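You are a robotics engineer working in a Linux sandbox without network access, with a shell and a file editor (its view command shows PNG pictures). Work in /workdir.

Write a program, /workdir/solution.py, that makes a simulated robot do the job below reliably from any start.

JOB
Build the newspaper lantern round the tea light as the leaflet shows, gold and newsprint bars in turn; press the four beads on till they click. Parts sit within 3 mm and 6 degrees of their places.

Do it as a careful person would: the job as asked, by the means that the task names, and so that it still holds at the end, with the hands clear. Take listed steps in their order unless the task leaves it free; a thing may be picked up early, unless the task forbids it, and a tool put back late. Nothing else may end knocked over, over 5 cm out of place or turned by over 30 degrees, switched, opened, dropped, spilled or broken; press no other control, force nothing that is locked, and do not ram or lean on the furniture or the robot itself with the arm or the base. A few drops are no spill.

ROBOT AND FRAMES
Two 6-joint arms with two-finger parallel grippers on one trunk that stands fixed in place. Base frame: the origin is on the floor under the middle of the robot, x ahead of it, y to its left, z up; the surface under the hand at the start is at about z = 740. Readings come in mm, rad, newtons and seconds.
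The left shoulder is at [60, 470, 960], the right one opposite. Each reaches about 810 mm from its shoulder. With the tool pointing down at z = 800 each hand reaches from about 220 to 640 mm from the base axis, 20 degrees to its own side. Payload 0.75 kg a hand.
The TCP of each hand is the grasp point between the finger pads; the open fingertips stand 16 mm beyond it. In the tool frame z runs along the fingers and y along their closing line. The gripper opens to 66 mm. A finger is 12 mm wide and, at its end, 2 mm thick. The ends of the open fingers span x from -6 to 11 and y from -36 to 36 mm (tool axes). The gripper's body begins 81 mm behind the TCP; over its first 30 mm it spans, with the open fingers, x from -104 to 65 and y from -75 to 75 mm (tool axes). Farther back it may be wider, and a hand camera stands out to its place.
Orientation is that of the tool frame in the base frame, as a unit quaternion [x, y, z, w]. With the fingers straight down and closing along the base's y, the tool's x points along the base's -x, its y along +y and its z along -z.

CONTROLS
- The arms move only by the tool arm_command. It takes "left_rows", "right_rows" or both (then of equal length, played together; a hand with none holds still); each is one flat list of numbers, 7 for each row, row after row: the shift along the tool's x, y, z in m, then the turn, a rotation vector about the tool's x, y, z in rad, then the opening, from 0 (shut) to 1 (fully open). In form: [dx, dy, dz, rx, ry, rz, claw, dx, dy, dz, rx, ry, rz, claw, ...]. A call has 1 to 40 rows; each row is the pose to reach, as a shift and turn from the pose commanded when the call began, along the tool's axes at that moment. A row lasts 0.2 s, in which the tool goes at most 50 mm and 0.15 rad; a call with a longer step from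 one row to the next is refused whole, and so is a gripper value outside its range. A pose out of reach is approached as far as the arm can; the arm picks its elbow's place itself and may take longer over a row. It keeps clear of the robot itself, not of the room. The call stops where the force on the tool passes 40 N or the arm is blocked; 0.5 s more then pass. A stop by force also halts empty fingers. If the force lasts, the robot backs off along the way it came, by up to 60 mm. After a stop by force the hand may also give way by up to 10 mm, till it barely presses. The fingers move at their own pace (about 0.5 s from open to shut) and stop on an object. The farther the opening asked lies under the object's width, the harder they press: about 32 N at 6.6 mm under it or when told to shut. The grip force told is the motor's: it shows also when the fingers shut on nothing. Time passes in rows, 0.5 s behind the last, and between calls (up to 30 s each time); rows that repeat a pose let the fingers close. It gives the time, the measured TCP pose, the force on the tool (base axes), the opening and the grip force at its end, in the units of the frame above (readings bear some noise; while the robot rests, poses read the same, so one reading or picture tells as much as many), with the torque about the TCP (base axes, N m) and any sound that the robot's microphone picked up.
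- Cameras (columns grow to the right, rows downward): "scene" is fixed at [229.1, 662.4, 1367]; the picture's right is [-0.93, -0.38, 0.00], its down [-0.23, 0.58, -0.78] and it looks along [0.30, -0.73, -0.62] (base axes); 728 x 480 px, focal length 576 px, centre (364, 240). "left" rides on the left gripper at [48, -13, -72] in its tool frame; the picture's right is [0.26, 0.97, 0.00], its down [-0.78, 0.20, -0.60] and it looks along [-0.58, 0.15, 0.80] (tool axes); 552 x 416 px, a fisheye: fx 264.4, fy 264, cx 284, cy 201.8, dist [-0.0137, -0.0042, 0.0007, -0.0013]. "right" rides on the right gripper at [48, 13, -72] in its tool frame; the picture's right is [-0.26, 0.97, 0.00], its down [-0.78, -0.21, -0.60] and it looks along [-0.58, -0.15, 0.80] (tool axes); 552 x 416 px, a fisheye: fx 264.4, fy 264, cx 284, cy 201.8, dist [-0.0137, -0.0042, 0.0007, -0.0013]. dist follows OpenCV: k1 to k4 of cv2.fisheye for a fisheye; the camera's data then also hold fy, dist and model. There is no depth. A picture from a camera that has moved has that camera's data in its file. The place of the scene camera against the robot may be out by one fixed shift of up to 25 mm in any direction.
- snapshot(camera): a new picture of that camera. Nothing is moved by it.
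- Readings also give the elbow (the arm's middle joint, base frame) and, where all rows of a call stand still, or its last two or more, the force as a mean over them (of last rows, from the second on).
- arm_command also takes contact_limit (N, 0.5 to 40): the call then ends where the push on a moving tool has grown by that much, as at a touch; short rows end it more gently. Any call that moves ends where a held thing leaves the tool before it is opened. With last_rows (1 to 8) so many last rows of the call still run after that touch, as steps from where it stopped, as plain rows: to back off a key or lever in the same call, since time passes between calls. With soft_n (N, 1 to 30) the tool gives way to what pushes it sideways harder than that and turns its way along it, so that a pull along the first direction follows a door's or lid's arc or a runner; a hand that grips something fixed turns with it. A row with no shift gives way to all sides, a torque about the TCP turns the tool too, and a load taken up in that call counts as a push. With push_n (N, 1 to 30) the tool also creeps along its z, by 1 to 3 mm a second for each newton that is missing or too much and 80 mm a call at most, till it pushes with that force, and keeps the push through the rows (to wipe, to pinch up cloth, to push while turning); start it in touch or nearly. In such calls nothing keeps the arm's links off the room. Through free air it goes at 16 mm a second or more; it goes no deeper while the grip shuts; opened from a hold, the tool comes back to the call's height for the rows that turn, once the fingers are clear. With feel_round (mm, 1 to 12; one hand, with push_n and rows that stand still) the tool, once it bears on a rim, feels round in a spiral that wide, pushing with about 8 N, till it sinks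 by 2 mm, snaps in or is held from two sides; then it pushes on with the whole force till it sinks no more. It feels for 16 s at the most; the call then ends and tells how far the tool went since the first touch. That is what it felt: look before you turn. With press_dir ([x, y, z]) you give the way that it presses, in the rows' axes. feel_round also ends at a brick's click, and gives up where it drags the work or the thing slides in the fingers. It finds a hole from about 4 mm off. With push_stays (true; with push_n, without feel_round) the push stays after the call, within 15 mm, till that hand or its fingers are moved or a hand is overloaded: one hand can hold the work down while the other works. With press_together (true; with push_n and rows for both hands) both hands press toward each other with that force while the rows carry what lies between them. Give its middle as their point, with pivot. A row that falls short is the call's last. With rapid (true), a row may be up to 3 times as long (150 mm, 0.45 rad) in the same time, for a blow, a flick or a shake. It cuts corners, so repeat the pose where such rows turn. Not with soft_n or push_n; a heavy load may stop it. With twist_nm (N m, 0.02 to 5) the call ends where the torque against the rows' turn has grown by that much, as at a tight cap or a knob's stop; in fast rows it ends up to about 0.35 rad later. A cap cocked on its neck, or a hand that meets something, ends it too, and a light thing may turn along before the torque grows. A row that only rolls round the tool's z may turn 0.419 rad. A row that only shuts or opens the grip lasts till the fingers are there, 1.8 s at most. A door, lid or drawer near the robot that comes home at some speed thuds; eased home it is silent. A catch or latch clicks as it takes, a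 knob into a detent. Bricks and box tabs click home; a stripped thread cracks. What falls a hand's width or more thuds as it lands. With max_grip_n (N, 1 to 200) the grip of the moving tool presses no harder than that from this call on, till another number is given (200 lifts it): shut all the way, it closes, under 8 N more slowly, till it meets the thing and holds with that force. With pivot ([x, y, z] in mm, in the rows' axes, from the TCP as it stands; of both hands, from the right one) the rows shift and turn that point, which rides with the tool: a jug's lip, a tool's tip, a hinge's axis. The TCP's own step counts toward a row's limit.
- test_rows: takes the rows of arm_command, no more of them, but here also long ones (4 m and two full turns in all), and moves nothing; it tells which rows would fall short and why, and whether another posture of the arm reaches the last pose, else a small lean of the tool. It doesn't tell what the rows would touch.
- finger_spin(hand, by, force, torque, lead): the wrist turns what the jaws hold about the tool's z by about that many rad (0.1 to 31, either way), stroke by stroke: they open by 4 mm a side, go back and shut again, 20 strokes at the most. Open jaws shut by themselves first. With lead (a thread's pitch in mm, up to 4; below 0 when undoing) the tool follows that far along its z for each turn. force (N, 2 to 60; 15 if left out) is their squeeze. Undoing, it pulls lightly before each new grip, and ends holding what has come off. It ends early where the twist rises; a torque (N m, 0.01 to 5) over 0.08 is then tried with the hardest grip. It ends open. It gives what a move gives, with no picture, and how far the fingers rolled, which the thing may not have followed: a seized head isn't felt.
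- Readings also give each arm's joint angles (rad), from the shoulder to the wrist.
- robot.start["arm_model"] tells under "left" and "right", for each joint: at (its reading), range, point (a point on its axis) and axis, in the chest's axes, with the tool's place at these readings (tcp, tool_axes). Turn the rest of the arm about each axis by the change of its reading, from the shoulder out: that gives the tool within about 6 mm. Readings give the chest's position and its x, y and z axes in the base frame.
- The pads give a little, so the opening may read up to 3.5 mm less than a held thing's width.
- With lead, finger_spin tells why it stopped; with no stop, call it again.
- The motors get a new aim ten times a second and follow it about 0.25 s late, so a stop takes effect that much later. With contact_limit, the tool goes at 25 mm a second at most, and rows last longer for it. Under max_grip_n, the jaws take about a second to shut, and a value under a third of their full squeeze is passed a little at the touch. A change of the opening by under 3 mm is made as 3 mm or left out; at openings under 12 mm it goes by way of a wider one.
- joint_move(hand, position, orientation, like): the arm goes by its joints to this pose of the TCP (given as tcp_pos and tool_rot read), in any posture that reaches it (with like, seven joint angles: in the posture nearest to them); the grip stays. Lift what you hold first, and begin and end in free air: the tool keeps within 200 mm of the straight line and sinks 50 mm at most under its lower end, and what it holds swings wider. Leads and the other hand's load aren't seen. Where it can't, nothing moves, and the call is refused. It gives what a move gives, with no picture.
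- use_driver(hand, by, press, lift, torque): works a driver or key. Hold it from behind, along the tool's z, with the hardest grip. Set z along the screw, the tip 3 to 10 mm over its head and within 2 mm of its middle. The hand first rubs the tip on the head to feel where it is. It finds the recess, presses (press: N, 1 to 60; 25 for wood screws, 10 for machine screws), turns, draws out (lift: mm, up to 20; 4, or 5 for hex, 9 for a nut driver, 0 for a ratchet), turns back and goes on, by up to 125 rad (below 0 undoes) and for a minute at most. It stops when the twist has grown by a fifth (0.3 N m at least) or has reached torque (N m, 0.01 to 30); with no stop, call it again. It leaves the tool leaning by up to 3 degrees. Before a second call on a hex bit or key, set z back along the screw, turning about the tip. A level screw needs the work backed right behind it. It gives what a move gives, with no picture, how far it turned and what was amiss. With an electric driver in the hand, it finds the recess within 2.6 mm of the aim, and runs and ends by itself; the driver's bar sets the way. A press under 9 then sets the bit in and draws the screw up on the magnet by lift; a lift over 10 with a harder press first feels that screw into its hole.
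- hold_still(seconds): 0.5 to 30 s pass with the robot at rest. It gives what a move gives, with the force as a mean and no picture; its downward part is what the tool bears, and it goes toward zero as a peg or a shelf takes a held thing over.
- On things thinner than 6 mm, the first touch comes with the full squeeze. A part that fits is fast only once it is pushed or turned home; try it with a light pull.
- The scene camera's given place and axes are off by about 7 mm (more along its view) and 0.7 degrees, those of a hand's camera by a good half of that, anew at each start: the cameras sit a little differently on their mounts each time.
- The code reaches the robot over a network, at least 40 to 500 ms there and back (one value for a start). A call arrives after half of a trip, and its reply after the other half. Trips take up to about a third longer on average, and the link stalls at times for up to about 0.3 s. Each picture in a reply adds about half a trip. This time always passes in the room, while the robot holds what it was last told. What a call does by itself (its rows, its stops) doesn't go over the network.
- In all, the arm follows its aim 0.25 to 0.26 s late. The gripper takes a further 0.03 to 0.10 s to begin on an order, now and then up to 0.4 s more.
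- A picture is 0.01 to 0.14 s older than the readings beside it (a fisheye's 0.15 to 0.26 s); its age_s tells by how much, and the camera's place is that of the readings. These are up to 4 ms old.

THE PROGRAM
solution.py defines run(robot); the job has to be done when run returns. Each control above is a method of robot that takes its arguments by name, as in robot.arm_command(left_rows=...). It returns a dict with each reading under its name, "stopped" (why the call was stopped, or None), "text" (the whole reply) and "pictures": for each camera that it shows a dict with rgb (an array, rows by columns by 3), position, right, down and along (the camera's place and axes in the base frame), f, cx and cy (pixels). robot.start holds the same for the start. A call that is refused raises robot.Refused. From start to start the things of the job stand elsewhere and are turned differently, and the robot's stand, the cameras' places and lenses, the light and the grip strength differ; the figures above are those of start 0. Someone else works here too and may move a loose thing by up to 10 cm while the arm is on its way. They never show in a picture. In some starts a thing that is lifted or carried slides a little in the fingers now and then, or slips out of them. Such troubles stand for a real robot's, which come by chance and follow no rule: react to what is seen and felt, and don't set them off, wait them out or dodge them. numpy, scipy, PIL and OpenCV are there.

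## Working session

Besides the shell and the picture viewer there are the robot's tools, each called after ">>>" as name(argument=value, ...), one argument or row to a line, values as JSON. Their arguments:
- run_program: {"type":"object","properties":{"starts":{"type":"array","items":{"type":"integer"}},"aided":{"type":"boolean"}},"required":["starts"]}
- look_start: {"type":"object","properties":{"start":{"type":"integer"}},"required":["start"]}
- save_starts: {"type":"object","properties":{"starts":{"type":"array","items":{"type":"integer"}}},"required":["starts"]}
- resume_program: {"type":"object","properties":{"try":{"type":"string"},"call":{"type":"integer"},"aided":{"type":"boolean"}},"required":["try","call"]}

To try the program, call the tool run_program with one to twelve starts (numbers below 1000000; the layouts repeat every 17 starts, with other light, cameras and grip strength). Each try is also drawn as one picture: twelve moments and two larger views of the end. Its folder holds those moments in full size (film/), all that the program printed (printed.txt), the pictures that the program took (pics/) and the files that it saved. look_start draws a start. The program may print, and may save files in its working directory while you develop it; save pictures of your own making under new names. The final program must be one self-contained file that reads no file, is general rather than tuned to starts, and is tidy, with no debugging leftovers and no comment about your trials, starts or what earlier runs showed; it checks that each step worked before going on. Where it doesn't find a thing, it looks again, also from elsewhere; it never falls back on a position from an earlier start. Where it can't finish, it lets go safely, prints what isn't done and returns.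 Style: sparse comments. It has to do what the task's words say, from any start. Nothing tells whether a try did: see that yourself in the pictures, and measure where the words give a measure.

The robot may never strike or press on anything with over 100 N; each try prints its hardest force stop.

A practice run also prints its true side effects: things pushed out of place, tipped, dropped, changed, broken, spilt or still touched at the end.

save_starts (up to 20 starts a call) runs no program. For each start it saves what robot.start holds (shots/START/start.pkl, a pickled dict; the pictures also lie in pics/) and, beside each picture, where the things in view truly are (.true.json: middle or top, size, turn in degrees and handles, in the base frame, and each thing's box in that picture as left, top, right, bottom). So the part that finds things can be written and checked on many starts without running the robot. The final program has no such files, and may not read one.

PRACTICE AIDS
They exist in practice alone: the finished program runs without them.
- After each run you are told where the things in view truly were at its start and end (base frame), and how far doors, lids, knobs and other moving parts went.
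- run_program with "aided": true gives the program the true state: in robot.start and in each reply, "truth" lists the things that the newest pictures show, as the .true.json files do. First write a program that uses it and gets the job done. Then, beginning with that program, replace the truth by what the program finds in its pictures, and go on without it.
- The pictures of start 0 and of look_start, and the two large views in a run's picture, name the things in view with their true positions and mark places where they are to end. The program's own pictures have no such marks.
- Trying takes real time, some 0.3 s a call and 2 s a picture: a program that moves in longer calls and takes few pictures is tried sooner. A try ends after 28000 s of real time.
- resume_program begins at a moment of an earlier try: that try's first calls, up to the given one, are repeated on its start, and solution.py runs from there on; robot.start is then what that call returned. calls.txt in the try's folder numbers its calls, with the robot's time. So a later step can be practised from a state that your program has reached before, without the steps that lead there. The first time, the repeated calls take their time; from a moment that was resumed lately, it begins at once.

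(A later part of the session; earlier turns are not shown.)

View /workdir/v/a.png

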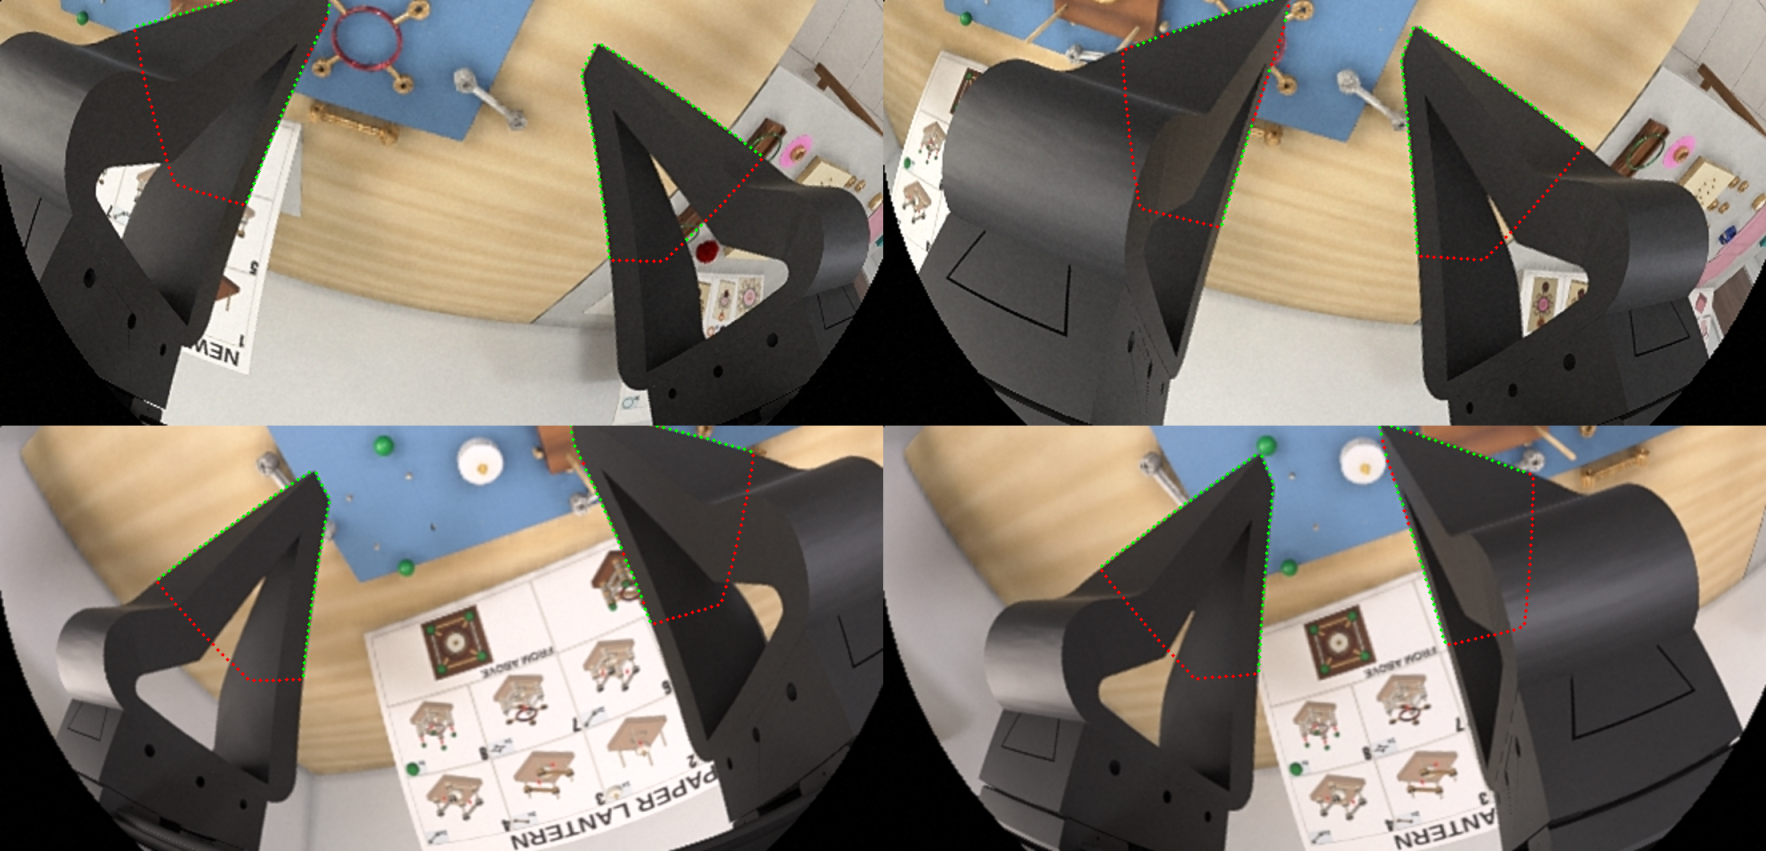

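>>> run_program(
  starts=[0,1,2,3,4,5,7,8],
  aided=true,
)

```text
start 0: the program ran to its end; ended at 37 s after 24 calls; force stops 0; side effects: none; picture: runs/022_start0/film.png
truly, at the start (base frame, mm): battery tea light middle [367.0, 43.0, 770.0], turned -70.0 degrees; gold bar middle [474.0, 137.0, 759.0], turned 159.0 degrees; gold bar middle [420.0, -28.0, 759.0], turned 85.0 degrees; newsprint bar middle [573.0, 123.0, 759.0], turned 114.0 degrees; newsprint bar middle [413.0, -165.0, 759.0], turned 0.0 degrees; gold bar middle [413.0, 195.0, 759.0], turned 0.0 degrees; gold bar middle [413.0, -115.0, 759.0], turned 0.0 degrees; newsprint bar middle [416.0, 274.0, 757.0], turned 139.0 degrees; newsprint bar middle [413.0, -265.0, 759.0], turned 0.0 degrees; bangle crown middle [541.0, 243.0, 756.0], turned -94.0 degrees; top bead middle [564.0, -287.0, 760.0], turned 38.0 degrees; top bead middle [351.0, -33.0, 760.0], turned 141.0 degrees; top bead middle [621.0, -203.0, 760.0], turned -69.0 degrees; top bead middle [616.0, -151.0, 760.0], turned -47.0 degrees; lantern foot middle [508.0, -10.0, 797.0], turned -90.0 degrees; blue work board middle [488.0, -10.0, 751.0], turned -90.0 degrees
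truly, at the end (base frame, mm): battery tea light middle [367.0, 43.0, 770.0], turned -70.0 degrees; gold bar middle [474.0, 137.0, 759.0], turned 159.0 degrees; gold bar middle [420.0, -28.0, 759.0], turned 85.0 degrees; newsprint bar middle [573.0, 123.0, 759.0], turned 114.0 degrees; newsprint bar middle [413.0, -165.0, 759.0], turned 0.0 degrees; gold bar middle [413.0, 195.0, 759.0], turned 0.0 degrees; gold bar middle [413.0, -115.0, 759.0], turned 0.0 degrees; newsprint bar middle [416.0, 274.0, 757.0], turned 139.0 degrees; newsprint bar middle [413.0, -265.0, 759.0], turned 0.0 degrees; bangle crown middle [541.0, 243.0, 756.0], turned -94.0 degrees; top bead middle [564.0, -287.0, 760.0], turned 38.0 degrees; top bead middle [351.0, -33.0, 760.0], turned 141.0 degrees; top bead middle [621.0, -203.0, 760.0], turned -69.0 degrees; top bead middle [616.0, -151.0, 760.0], turned -47.0 degrees; lantern foot middle [508.0, -10.0, 797.0], turned -90.0 degrees; blue work board middle [488.0, -10.0, 751.0], turned -90.0 degrees
calibrate [ 5.16  1.96 -1.4  -0.    0.    0.  ] 0.5839243498817966
  look left [ 11.15 -17.73  -1.01  -2.53  -1.33  -1.86] 0.98 134
calibrate [-1.13 -2.57  1.33  0.    0.   -0.  ] 0.6227390180878553
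  look right [-15.07  15.46  -1.01   1.77   2.58   1.21] 0.97 186
  vantage 0.39 [0.7  0.65 1.16 0.26 1.37 0.66]
  look left [-0.38 -3.03  0.71 -0.16 -0.05  0.09] 0.9 201
  vantage 0.54 [0.52 0.72 1.11 0.39 0.99 1.96]
  look left [-1.5   0.18  0.54  0.13 -0.37  0.01] 0.8 242
  vantage 0.43 [0.4  0.58 1.29 0.18 1.07 1.92]
  look left [-0.05  0.32  0.08 -0.04 -0.04  0.04] 0.88 89
  vantage 0.44 [0.51 0.45 1.49 0.2  1.34 1.29]
  look left [-0.06  0.34 -0.13 -0.08 -0.01  0.01] 0.91 79
  vantage 0.39 [0.76 0.65 1.16 0.08 1.37 0.77]
  look right [-1.63 -1.47 -2.19 -0.25  0.12  0.03] 0.93 214
  vantage 0.52 [0.45 0.77 1.04 0.45 1.1  1.9 ]
  look right [-1.98 -1.06  0.03  0.4  -0.09 -0.25] 0.88 257
  vantage 0.42 [0.18 0.6  1.35 0.5  1.09 1.58]
  look right [-0.19 -0.79  0.28  0.    0.1  -0.07] 0.86 102
  vantage 0.41 [0.43 0.51 1.44 0.2  1.4  1.2 ]
  look right [-0.11  0.36  0.12 -0.06 -0.02  0.02] 1.0 84

start 1: the program ran to its end; ended at 31 s after 24 calls; force stops 0; side effects: none; picture: runs/022_start1/film.png
truly, at the start (base frame, mm): battery tea light middle [556.0, -286.0, 770.0], turned 99.0 degrees; gold bar middle [363.0, 45.0, 759.0], turned 0.0 degrees; gold bar middle [363.0, -265.0, 759.0], turned 0.0 degrees; newsprint bar middle [305.0, -56.0, 759.0], turned 87.0 degrees; newsprint bar middle [551.0, -186.0, 759.0], turned -108.0 degrees; gold bar middle [363.0, 145.0, 759.0], turned 0.0 degrees; gold bar middle [348.0, -182.0, 759.0], turned 46.0 degrees; newsprint bar middle [404.0, 208.0, 759.0], turned 8.0 degrees; newsprint bar middle [346.0, -312.0, 759.0], turned -178.0 degrees; bangle crown middle [525.0, 126.0, 756.0], turned 3.0 degrees; top bead middle [418.0, 82.0, 760.0], turned -53.0 degrees; top bead middle [509.0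, -324.0, 760.0], turned 16.0 degrees; top bead middle [566.0, -376.0, 748.0], turned -6.0 degrees; top bead middle [587.0, -83.0, 748.0], turned -126.0 degrees; lantern foot middle [458.0, -60.0, 797.0], turned -90.0 degrees; blue work board middle [438.0, -60.0, 751.0], turned -90.0 degrees
truly, at the end (base frame, mm): battery tea light middle [556.0, -286.0, 770.0], turned 99.0 degrees; gold bar middle [363.0, 45.0, 759.0], turned 0.0 degrees; gold bar middle [363.0, -265.0, 759.0], turned 0.0 degrees; newsprint bar middle [305.0, -56.0, 759.0], turned 87.0 degrees; newsprint bar middle [551.0, -186.0, 759.0], turned -108.0 degrees; gold bar middle [363.0, 145.0, 759.0], turned 0.0 degrees; gold bar middle [348.0, -182.0, 759.0], turned 46.0 degrees; newsprint bar middle [404.0, 208.0, 759.0], turned 8.0 degrees; newsprint bar middle [346.0, -312.0, 759.0], turned -178.0 degrees; bangle crown middle [525.0, 126.0, 756.0], turned 3.0 degrees; top bead middle [418.0, 82.0, 760.0], turned -53.0 degrees; top bead middle [509.0, -324.0, 760.0], turned 16.0 degrees; top bead middle [566.0, -376.0, 748.0], turned -6.0 degrees; top bead middle [587.0, -83.0, 748.0], turned -126.0 degrees; lantern foot middle [458.0, -60.0, 797.0], turned -90.0 degrees; blue work board middle [438.0, -60.0, 751.0], turned -90.0 degrees
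calibrate [ 0.04 -1.55 -1.86 -0.   -0.    0.  ] 0.583941605839416
  look left [ 4.08 -0.53 -0.94  0.11 -0.39 -0.71] 0.99 202
calibrate [-1.68  1.34 -3.74  0.   -0.   -0.  ] 0.6399026763990268
  look right [  1.45 -20.7   -1.67  -2.89  -0.27  -1.5 ] 1.0 150
  vantage 0.38 [0.84 0.68 1.11 0.22 1.4  0.77]
  look left [-1.2  -1.34 -0.12  0.19 -0.21  0.03] 0.85 199
  vantage 0.55 [0.66 0.7  1.14 0.32 0.97 2.07]
  look left [0.01 0.37 1.35 0.16 0.05 0.07] 0.73 232
  vantage 0.44 [0.54 0.54 1.36 0.11 1.06 2.03]
  look left [ 0.55 -2.06 -0.37  0.21  0.08  0.05] 0.88 100
  vantage 0.44 [0.7  0.31 1.72 0.15 1.14 1.41]
  look left [-1.   -0.26 -1.01  0.29 -0.24 -0.26] 0.94 95
  vantage 0.4 [0.67 0.42 1.57 0.18 1.27 0.56]
  look right [ 1.47 -2.58 -0.56  0.14  0.12  0.43] 0.87 211
  vantage 0.42 [0.44 0.72 1.09 0.32 1.34 1.09]
  look right [ 0.15 -1.91  1.8   0.    0.15 -0.16] 0.86 206
  vantage 0.39 [0.15 0.57 1.35 0.32 1.33 0.79]
  look right [ 0.21  1.47  0.12 -0.13  0.08 -0.01] 0.93 113
  vantage 0.39 [0.45 0.55 1.4  0.03 1.65 0.43]
  look right [-1.    0.11 -0.22  0.04 -0.09  0.51] 0.91 145

start 2: the program ran to its end; ended at 42 s after 24 calls; force stops 0; side effects: none; picture: runs/022_start2/film.png
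truly, at the start (base frame, mm): battery tea light middle [516.0, -111.0, 770.0], turned 99.0 degrees; gold bar middle [395.0, -21.0, 759.0], turned 84.0 degrees; gold bar middle [453.0, -222.0, 759.0], turned -20.0 degrees; newsprint bar middle [413.0, 145.0, 759.0], turned 0.0 degrees; newsprint bar middle [413.0, -165.0, 759.0], turned 0.0 degrees; gold bar middle [536.0, 283.0, 755.0], turned 141.0 degrees; gold bar middle [413.0, -115.0, 759.0], turned 0.0 degrees; newsprint bar middle [374.0, 235.0, 759.0], turned -59.0 degrees; newsprint bar middle [435.0, -288.0, 759.0], turned 167.0 degrees; bangle crown middle [569.0, 131.0, 756.0], turned 167.0 degrees; top bead middle [610.0, -308.0, 748.0], turned -139.0 degrees; top bead middle [596.0, -134.0, 760.0], turned 33.0 degrees; top bead middle [619.0, -211.0, 760.0], turned -10.0 degrees; top bead middle [585.0, -222.0, 760.0], turned 170.0 degrees; lantern foot middle [508.0, -10.0, 797.0], turned -90.0 degrees; blue work board middle [488.0, -10.0, 751.0], turned -90.0 degrees
truly, at the end (base frame, mm): battery tea light middle [516.0, -111.0, 770.0], turned 99.0 degrees; gold bar middle [395.0, -21.0, 759.0], turned 84.0 degrees; gold bar middle [453.0, -222.0, 759.0], turned -20.0 degrees; newsprint bar middle [413.0, 145.0, 759.0], turned 0.0 degrees; newsprint bar middle [413.0, -165.0, 759.0], turned 0.0 degrees; gold bar middle [536.0, 283.0, 755.0], turned 141.0 degrees; gold bar middle [413.0, -115.0, 759.0], turned 0.0 degrees; newsprint bar middle [374.0, 235.0, 759.0], turned -59.0 degrees; newsprint bar middle [435.0, -288.0, 759.0], turned 167.0 degrees; bangle crown middle [569.0, 131.0, 756.0], turned 167.0 degrees; top bead middle [610.0, -308.0, 748.0], turned -139.0 degrees; top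 bead middle [596.0, -134.0, 760.0], turned 33.0 degrees; top bead middle [619.0, -211.0, 760.0], turned -10.0 degrees; top bead middle [585.0, -222.0, 760.0], turned 170.0 degrees; lantern foot middle [508.0, -10.0, 797.0], turned -90.0 degrees; blue work board middle [488.0, -10.0, 751.0], turned -90.0 degrees
calibrate [ 1.43  0.04  0.67  0.   -0.    0.01] 0.5866336633663366
  look left [-3.28 -4.65 -1.64 -0.59  1.34 -1.13] 0.98 167
calibrate [-1.16  4.09 -3.22  0.    0.    0.  ] 0.6463414634146342
  look right [23.42 16.35 -2.43  2.43 -3.34  1.57] 0.95 135
  vantage 0.39 [0.72 0.67 1.14 0.2  1.37 0.64]
  look left [ 0.2  -1.73 -0.57 -0.05  0.08  0.02] 0.95 209
  vantage 0.54 [0.54 0.74 1.09 0.34 0.99 1.94]
  look left [ 0.55 -0.33  0.6  -0.18  0.18 -0.14] 0.84 259
  vantage 0.43 [0.22 0.64 1.27 0.49 1.14 1.59]
  look left [-0.22  0.11  0.12  0.05 -0.   -0.04] 0.87 100
  vantage 0.41 [0.53 0.46 1.49 0.14 1.33 1.27]
  look left [ 0.1   0.03 -0.01 -0.03  0.02  0.01] 0.9 79
  vantage 0.41 [0.64 0.62 1.22 0.28 1.37 0.65]
  look right [-0.21 -4.4   1.36 -0.25 -0.3  -0.39] 0.94 233
  vantage 0.54 [0.45 0.7  1.15 0.44 1.02 1.94]
  look right [-3.33 -0.31 -0.15 -0.02 -0.24 -0.16] 0.9 295
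  vantage 0.43 [0.13 0.65 1.25 0.57 1.21 1.62]
  look right [-1.31 -0.77 -0.06 -0.   -0.21 -0.05] 0.91 120
  vantage 0.41 [0.45 0.45 1.5  0.21 1.37 1.29]
  look right [ 0.23 -0.17  0.    0.02  0.04 -0.01] 0.86 86

start 3: the program ran to its end; ended at 33 s after 24 calls; force stops 0; side effects: none; picture: runs/022_start3/film.png
truly, at the start (base frame, mm): battery tea light middle [557.0, -333.0, 770.0], turned -34.0 degrees; gold bar middle [363.0, 45.0, 759.0], turned 0.0 degrees; gold bar middle [359.0, -344.0, 757.0], turned 49.0 degrees; newsprint bar middle [334.0, 134.0, 759.0], turned 144.0 degrees; newsprint bar middle [519.0, -193.0, 759.0], turned -91.0 degrees; gold bar middle [328.0, -97.0, 758.0], turned 179.0 degrees; gold bar middle [363.0, -165.0, 759.0], turned 0.0 degrees; newsprint bar middle [363.0, 195.0, 759.0], turned 0.0 degrees; newsprint bar middle [468.0, -316.0, 758.0], turned -92.0 degrees; bangle crown middle [523.0, 100.0, 756.0], turned 97.0 degrees; top bead middle [369.0, -42.0, 760.0], turned -63.0 degrees; top bead middle [526.0, -282.0, 760.0], turned 21.0 degrees; top bead middle [546.0, -90.0, 760.0], turned 136.0 degrees; top bead middle [591.0, -119.0, 748.0], turned 173.0 degrees; lantern foot middle [458.0, -60.0, 797.0], turned -90.0 degrees; blue work board middle [438.0, -60.0, 751.0], turned -90.0 degrees
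truly, at the end (base frame, mm): battery tea light middle [557.0, -333.0, 770.0], turned -34.0 degrees; gold bar middle [363.0, 45.0, 759.0], turned 0.0 degrees; gold bar middle [359.0, -344.0, 757.0], turned 49.0 degrees; newsprint bar middle [334.0, 134.0, 759.0], turned 144.0 degrees; newsprint bar middle [519.0, -193.0, 759.0], turned -91.0 degrees; gold bar middle [328.0, -97.0, 758.0], turned 179.0 degrees; gold bar middle [363.0, -165.0, 759.0], turned 0.0 degrees; newsprint bar middle [363.0, 195.0, 759.0], turned 0.0 degrees; newsprint bar middle [468.0, -316.0, 758.0], turned -92.0 degrees; bangle crown middle [523.0, 100.0, 756.0], turned 97.0 degrees; top bead middle [369.0, -42.0, 760.0], turned -63.0 degrees; top bead middle [526.0, -282.0, 760.0], turned 21.0 degrees; lantern foot middle [458.0, -60.0, 797.0], turned -90.0 degrees; blue work board middle [438.0, -60.0, 751.0], turned -90.0 degrees; lantern leaflet middle [719.0, -159.0, 873.0], turned -92.0 degrees
calibrate [ 4.89 -3.   -4.99  0.   -0.    0.  ] 0.6153846153846154
  look left [21.03  9.37 -3.47  1.43 -3.03  0.35] 0.98 169
calibrate [-3.06  0.17  5.37  0.    0.   -0.01] 0.5940860215053764
  look right [16.02 26.48 -0.45  3.72 -2.6   1.35] 0.99 172
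  vantage 0.4 [0.81 0.65 1.16 0.25 1.41 0.81]
  look left [ 2.    8.46  2.12  0.41 -0.66  0.05] 0.92 211
  vantage 0.55 [0.63 0.72 1.09 0.35 1.05 2.12]
  look left [-1.93  0.94  0.59  0.02  0.19  0.17] 0.81 257
  vantage 0.44 [0.31 0.58 1.36 0.54 1.15 1.74]
  look left [-0.12 -1.18  0.06  0.19 -0.16 -0.1 ] 0.93 111
  vantage 0.42 [0.57 0.55 1.35 0.3  1.53 1.38]
  look left [ 0.8   0.48 -0.01  0.11  0.12 -0.29] 0.95 91
  vantage 0.4 [0.54 0.48 1.52 0.4  1.3  0.48]
  look right [-3.32 -1.59 -2.54 -0.83 -0.57 -0.18] 0.95 250
  vantage 0.44 [0.39 0.68 1.19 0.44 1.24 1.13]
  look right [-1.95 -3.13  0.4   0.17 -0.09 -0.14] 0.9 209
  vantage 0.39 [0.2  0.5  1.46 0.31 1.18 0.96]
  look right [-0.29  2.54  0.26 -0.3   0.04  0.14] 0.83 100
  vantage 0.39 [0.49 0.29 1.8  0.06 1.27 0.59]
  look right [-1.11  0.89  0.17 -0.1  -0.13  0.09] 0.89 135

start 4: the program ran to its end; ended at 44 s after 24 calls; force stops 0; side effects: none; picture: runs/022_start4/film.png
truly, at the start (base frame, mm): battery tea light middle [499.0, -173.0, 770.0], turned -10.0 degrees; gold bar middle [611.0, -37.0, 759.0], turned 81.0 degrees; gold bar middle [413.0, -215.0, 759.0], turned 0.0 degrees; newsprint bar middle [385.0, 95.0, 759.0], turned 159.0 degrees; newsprint bar middle [394.0, -4.0, 759.0], turned -92.0 degrees; gold bar middle [413.0, 195.0, 759.0], turned 0.0 degrees; gold bar middle [390.0, -166.0, 759.0], turned 178.0 degrees; newsprint bar middle [395.0, 273.0, 757.0], turned 13.0 degrees; newsprint bar middle [518.0, -287.0, 758.0], turned -72.0 degrees; bangle crown middle [558.0, 165.0, 756.0], turned -82.0 degrees; top bead middle [623.0, -284.0, 760.0], turned -38.0 degrees; top bead middle [571.0, -148.0, 760.0], turned 36.0 degrees; top bead middle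 [351.0, -48.0, 760.0], turned 136.0 degrees; top bead middle [626.0, -125.0, 760.0], turned 145.0 degrees; lantern foot middle [508.0, -10.0, 797.0], turned -90.0 degrees; blue work board middle [488.0, -10.0, 751.0], turned -90.0 degrees
truly, at the end (base frame, mm): battery tea light middle [499.0, -173.0, 770.0], turned -10.0 degrees; gold bar middle [611.0, -37.0, 759.0], turned 81.0 degrees; gold bar middle [413.0, -215.0, 759.0], turned 0.0 degrees; newsprint bar middle [385.0, 95.0, 759.0], turned 159.0 degrees; newsprint bar middle [394.0, -4.0, 759.0], turned -92.0 degrees; gold bar middle [413.0, 195.0, 759.0], turned 0.0 degrees; gold bar middle [390.0, -166.0, 759.0], turned 178.0 degrees; newsprint bar middle [395.0, 273.0, 757.0], turned 13.0 degrees; newsprint bar middle [518.0, -287.0, 758.0], turned -72.0 degrees; bangle crown middle [558.0, 165.0, 756.0], turned -82.0 degrees; top bead middle [623.0, -284.0, 760.0], turned -38.0 degrees; top bead middle [571.0, -148.0, 760.0], turned 36.0 degrees; top bead middle [626.0, -125.0, 760.0], turned 145.0 degrees; lantern foot middle [508.0, -10.0, 797.0], turned -90.0 degrees; blue work board middle [488.0, -10.0, 751.0], turned -90.0 degrees; lantern leaflet middle [792.0, -34.0, 873.0], turned -93.0 degrees
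calibrate [-2.91 -1.01 -1.03  0.   -0.    0.  ] 0.6180904522613065
  look left [ 8.49  2.62 -0.76  0.22 -1.27 -0.27] 0.98 152
calibrate [ 8.94  0.44 -8.02  0.    0.    0.  ] 0.6255411255411255
  look right [ -4.97 -17.46  -3.47  -2.48   0.52  -1.42] 1.0 104
  vantage 0.4 [0.69 0.7  1.08 0.22 1.44 0.64]
  look left [ 0.49  0.1   0.85  0.04 -0.03 -0.14] 0.88 222
  vantage 0.54 [0.52 0.76 1.05 0.37 1.06 1.93]
  look left [ 0.38 -0.43  0.3  -0.21  0.23 -0.13] 0.87 272
  vantage 0.43 [0.2  0.67 1.22 0.51 1.21 1.6 ]
  look left [ 0.07  0.23  0.01 -0.    0.04 -0.03] 0.87 112
  vantage 0.41 [0.51 0.49 1.43 0.15 1.4  1.26]
  look left [ 0.05  0.29 -0.32  0.02 -0.01 -0.04] 0.81 79
  vantage 0.4 [0.69 0.6  1.24 0.17 1.39 0.6 ]
  look right [ 2.12 -5.59  1.81 -0.73 -0.17  0.25] 0.87 202
  vantage 0.54 [0.51 0.73 1.06 0.31 1.1  1.91]
  look right [ 0.06 -0.48  0.25  0.21  0.34  0.13] 0.92 295
  vantage 0.42 [0.24 0.54 1.41 0.4  1.06 1.57]
  look right [-0.39  0.11 -0.2  -0.01 -0.05 -0.04] 0.89 102
  vantage 0.41 [0.52 0.32 1.69 0.08 1.21 1.22]
  look right [-0.3  -0.18 -0.14 -0.02 -0.05  0.  ] 0.98 97

start 5: the program ran to its end; ended at 35 s after 24 calls; force stops 0; side effects: none; picture: runs/022_start5/film.png
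truly, at the start (base frame, mm): battery tea light middle [490.0, -186.0, 770.0], turned -169.0 degrees; gold bar middle [324.0, 36.0, 759.0], turned -147.0 degrees; gold bar middle [363.0, -265.0, 759.0], turned 0.0 degrees; newsprint bar middle [363.0, 95.0, 759.0], turned 0.0 degrees; newsprint bar middle [363.0, -215.0, 759.0], turned 0.0 degrees; gold bar middle [363.0, 145.0, 759.0], turned 0.0 degrees; gold bar middle [363.0, -165.0, 759.0], turned 0.0 degrees; newsprint bar middle [335.0, 228.0, 757.0], turned -105.0 degrees; newsprint bar middle [377.0, -339.0, 759.0], turned 14.0 degrees; bangle crown middle [529.0, 172.0, 756.0], turned -166.0 degrees; top bead middle [434.0, 26.0, 760.0], turned 130.0 degrees; top bead middle [329.0, -130.0, 760.0], turned 117.0 degrees; top bead middle [569.0, -169.0, 760.0], turned 119.0 degrees; top bead middle [549.0, -39.0, 760.0], turned -116.0 degrees; lantern foot middle [458.0, -60.0, 797.0], turned -90.0 degrees; blue work board middle [438.0, -60.0, 751.0], turned -90.0 degrees
truly, at the end (base frame, mm): battery tea light middle [490.0, -186.0, 770.0], turned -169.0 degrees; gold bar middle [324.0, 36.0, 759.0], turned -147.0 degrees; gold bar middle [363.0, -265.0, 759.0], turned 0.0 degrees; newsprint bar middle [363.0, 95.0, 759.0], turned 0.0 degrees; newsprint bar middle [363.0, -215.0, 759.0], turned 0.0 degrees; gold bar middle [363.0, 145.0, 759.0], turned 0.0 degrees; gold bar middle [363.0, -165.0, 759.0], turned 0.0 degrees; newsprint bar middle [335.0, 228.0, 757.0], turned -105.0 degrees; newsprint bar middle [377.0, -339.0, 759.0], turned 14.0 degrees; bangle crown middle [529.0, 172.0, 756.0], turned -166.0 degrees; top bead middle [434.0, 26.0, 760.0], turned 130.0 degrees; top bead middle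 [329.0, -130.0, 760.0], turned 117.0 degrees; top bead middle [569.0, -169.0, 760.0], turned 119.0 degrees; top bead middle [549.0, -39.0, 760.0], turned -116.0 degrees; lantern foot middle [458.0, -60.0, 797.0], turned -90.0 degrees; blue work board middle [438.0, -60.0, 751.0], turned -90.0 degrees
calibrate [-4.02 -0.69  3.57  0.   -0.   -0.  ] 0.6437994722955145
  look left [-0.71 18.36 -1.98  3.24  0.11  0.75] 1.0 159
calibrate [-2.52  0.47 -1.19  0.   -0.   -0.01] 0.6372795969773299
  look right [-12.68 -25.38  -1.78  -3.56   1.54  -1.23] 0.99 187
  vantage 0.39 [0.83 0.7  1.1  0.18 1.41 0.83]
  look left [-1.84  4.37 -0.49  0.83 -0.39 -0.11] 0.93 233
  vantage 0.55 [0.59 0.81 0.98 0.39 1.15 2.09]
  look left [-4.46 -0.06 -1.01  0.4  -0.26 -0.  ] 0.9 252
  vantage 0.43 [0.34 0.71 1.15 0.42 1.33 1.87]
  look left [ 0.48  0.77  0.14 -0.07  0.21  0.  ] 0.83 104
  vantage 0.42 [0.67 0.47 1.5  0.13 1.36 1.48]
  look left [ 1.19  0.29 -0.42  0.03  0.16 -0.07] 0.98 90
  vantage 0.39 [0.68 0.44 1.54 0.15 1.28 0.51]
  look right [-0.97  2.91 -0.37  0.38  0.13  0.28] 0.95 241
  vantage 0.42 [0.44 0.73 1.07 0.29 1.34 1.04]
  look right [1.19 2.53 1.53 0.   0.35 0.08] 0.9 218
  vantage 0.39 [0.32 0.61 1.23 0.05 1.4  0.99]
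  look right [ 0.36  1.35 -0.23 -0.09  0.01  0.  ] 0.9 112
  vantage 0.4 [ 0.54  0.31  1.74 -0.08  1.34  0.48]
  look right [-0.67 -0.29 -0.56  0.07 -0.11 -0.02] 0.92 144

start 7: the program ran to its end; ended at 36 s after 24 calls; force stops 0; side effects: none; picture: runs/022_start7/film.png
truly, at the start (base frame, mm): battery tea light middle [560.0, -136.0, 770.0], turned 85.0 degrees; gold bar middle [338.0, 5.0, 759.0], turned 63.0 degrees; gold bar middle [363.0, -265.0, 759.0], turned 0.0 degrees; newsprint bar middle [363.0, 95.0, 759.0], turned 0.0 degrees; newsprint bar middle [363.0, -215.0, 759.0], turned 0.0 degrees; gold bar middle [402.0, 170.0, 759.0], turned -74.0 degrees; gold bar middle [353.0, -169.0, 759.0], turned 175.0 degrees; newsprint bar middle [316.0, 228.0, 756.0], turned 69.0 degrees; newsprint bar middle [333.0, -355.0, 754.0], turned -150.0 degrees; bangle crown middle [524.0, 137.0, 756.0], turned -29.0 degrees; top bead middle [583.0, -377.0, 749.0], turned 81.0 degrees; top bead middle [506.0, -158.0, 760.0], turned 107.0 degrees; top bead middle [309.0, -114.0, 760.0], turned 92.0 degrees; top bead middle [444.0, -301.0, 760.0], turned -9.0 degrees; lantern foot middle [458.0, -60.0, 797.0], turned -90.0 degrees; blue work board middle [438.0, -60.0, 751.0], turned -90.0 degrees
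truly, at the end (base frame, mm): battery tea light middle [560.0, -136.0, 770.0], turned 85.0 degrees; gold bar middle [338.0, 5.0, 759.0], turned 63.0 degrees; gold bar middle [363.0, -265.0, 759.0], turned 0.0 degrees; newsprint bar middle [363.0, 95.0, 759.0], turned 0.0 degrees; newsprint bar middle [363.0, -215.0, 759.0], turned 0.0 degrees; gold bar middle [402.0, 170.0, 759.0], turned -74.0 degrees; gold bar middle [353.0, -169.0, 759.0], turned 175.0 degrees; newsprint bar middle [316.0, 228.0, 756.0], turned 69.0 degrees; newsprint bar middle [333.0, -355.0, 754.0], turned -150.0 degrees; bangle crown middle [524.0, 137.0, 756.0], turned -29.0 degrees; top bead middle [583.0, -377.0, 749.0], turned 81.0 degrees; top bead middle [506.0, -158.0, 760.0], turned 107.0 degrees; top bead middle [309.0, -114.0, 760.0], turned 92.0 degrees; top bead middle [444.0, -301.0, 760.0], turned -9.0 degrees; lantern foot middle [458.0, -60.0, 797.0], turned -90.0 degrees; blue work board middle [438.0, -60.0, 751.0], turned -90.0 degrees
calibrate [-5.57 -1.11 -1.08 -0.    0.    0.  ] 0.6081424936386769
  look left [-6.45 23.11 -3.25  3.68  1.11  1.2 ] 0.98 161
calibrate [-0.39 -2.63  2.87  0.    0.   -0.  ] 0.6511627906976745
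  look right [ 2.87 -1.77 -1.62  0.02 -0.56  0.23] 1.0 208
  vantage 0.41 [0.85 0.73 1.04 0.16 1.46 0.73]
  look left [ 4.1  -1.58  0.99 -0.21  0.27 -0.27] 0.92 235
  vantage 0.54 [0.66 0.73 1.11 0.27 1.01 2.01]
  look left [ 1.24 -0.33  0.89 -0.62  0.16 -0.27] 0.8 259
  vantage 0.43 [0.34 0.71 1.12 0.39 1.34 1.74]
  look left [-0.01 -0.32  0.14  0.1  -0.04 -0.07] 0.87 119
  vantage 0.42 [0.67 0.47 1.48 0.11 1.38 1.35]
  look left [-0.49 -0.02 -0.44  0.07 -0.1   0.01] 0.85 84
  vantage 0.39 [0.57 0.48 1.52 0.32 1.33 0.44]
  look right [-0.13 -2.2   0.34 -0.03 -0.19  0.1 ] 0.91 211
  vantage 0.43 [0.42 0.69 1.16 0.37 1.28 1.08]
  look right [ 0.43 -0.97  0.74  0.11  0.31 -0.  ] 0.89 203
  vantage 0.39 [0.14 0.54 1.41 0.36 1.26 0.78]
  look right [-0.51  1.38 -0.29 -0.11 -0.04  0.05] 0.92 112
  vantage 0.39 [0.43 0.52 1.47 0.07 1.59 0.43]
  look right [-0.5   0.52  0.18 -0.03 -0.06  0.06] 0.93 145

start 8: the program ran to its end; ended at 36 s after 24 calls; force stops 0; side effects: none; picture: runs/022_start8/film.png
truly, at the start (base frame, mm): battery tea light middle [568.0, -209.0, 770.0], turned -47.0 degrees; gold bar middle [363.0, 95.0, 759.0], turned 0.0 degrees; gold bar middle [363.0, -215.0, 759.0], turned 0.0 degrees; newsprint bar middle [381.0, 156.0, 759.0], turned -173.0 degrees; newsprint bar middle [363.0, -165.0, 759.0], turned 0.0 degrees; gold bar middle [384.0, 202.0, 759.0], turned -4.0 degrees; gold bar middle [365.0, -105.0, 759.0], turned 167.0 degrees; newsprint bar middle [333.0, -9.0, 759.0], turned -46.0 degrees; newsprint bar middle [554.0, -298.0, 747.0], turned -176.0 degrees; bangle crown middle [529.0, 163.0, 756.0], turned 86.0 degrees; top bead middle [471.0, -275.0, 760.0], turned -148.0 degrees; top bead middle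 [431.0, -255.0, 760.0], turned -67.0 degrees; top bead middle [372.0, -260.0, 760.0], turned -163.0 degrees; top bead middle [602.0, -43.0, 748.0], turned -30.0 degrees; lantern foot middle [458.0, -10.0, 797.0], turned -90.0 degrees; blue work board middle [438.0, -10.0, 751.0], turned -90.0 degrees
truly, at the end (base frame, mm): battery tea light middle [568.0, -209.0, 770.0], turned -47.0 degrees; gold bar middle [363.0, 95.0, 759.0], turned 0.0 degrees; gold bar middle [363.0, -215.0, 759.0], turned 0.0 degrees; newsprint bar middle [381.0, 156.0, 759.0], turned -173.0 degrees; newsprint bar middle [363.0, -165.0, 759.0], turned 0.0 degrees; gold bar middle [384.0, 202.0, 759.0], turned -4.0 degrees; gold bar middle [365.0, -105.0, 759.0], turned 167.0 degrees; newsprint bar middle [333.0, -9.0, 759.0], turned -46.0 degrees; newsprint bar middle [554.0, -298.0, 747.0], turned -176.0 degrees; bangle crown middle [529.0, 163.0, 756.0], turned 86.0 degrees; top bead middle [471.0, -275.0, 760.0], turned -148.0 degrees; top bead middle [431.0, -255.0, 760.0], turned -67.0 degrees; top bead middle [372.0, -260.0, 760.0], turned -163.0 degrees; top bead middle [602.0, -43.0, 748.0], turned -30.0 degrees; lantern foot middle [458.0, -10.0, 797.0], turned -90.0 degrees; blue work board middle [438.0, -10.0, 751.0], turned -90.0 degrees
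calibrate [ 2.93 -2.4  -6.56  0.   -0.    0.  ] 0.6188340807174888
  look left [ 12.72 -11.69   0.18  -1.71  -1.85  -1.09] 0.99 199
calibrate [-6.32  0.23  4.75  0.01  0.   -0.01] 0.6366120218579235
  look right [ 6.34 14.76 -2.18  2.07 -1.38  0.22] 0.97 200
  vantage 0.38 [0.76 0.53 1.36 0.26 1.3  0.71]
  look left [-0.52  0.39  0.35  0.12 -0.12  0.02] 0.91 224
  vantage 0.53 [0.49 0.67 1.18 0.5  1.09 1.92]
  look left [-0.85  0.23  0.89  0.14 -0.09 -0.09] 0.84 258
  vantage 0.43 [0.22 0.63 1.24 0.5  1.31 1.72]
  look left [ 0.41  0.08 -0.02 -0.03  0.08  0.01] 0.91 116
  vantage 0.42 [0.57 0.34 1.65 0.2  1.3  1.34]
  look left [ 0.01 -0.06 -0.22  0.08 -0.02 -0.07] 0.97 95
  vantage 0.4 [0.71 0.52 1.44 0.26 1.24 0.67]
  look right [-3.17 -0.47 -0.14 -0.34 -0.19 -0.13] 0.94 237
  vantage 0.43 [0.49 0.78 1.   0.39 1.3  1.22]
  look right [-1.24 -1.08  0.35  0.08 -0.06  0.  ] 0.83 197
  vantage 0.39 [0.37 0.64 1.19 0.16 1.36 1.17]
  look right [-0.05  0.86  0.05 -0.06 -0.02 -0.06] 0.85 106
  vantage 0.41 [0.6  0.38 1.66 0.05 1.32 0.66]
  look right [-0.13  0.1  -0.1  -0.02  0.01 -0.02] 0.86 134
```

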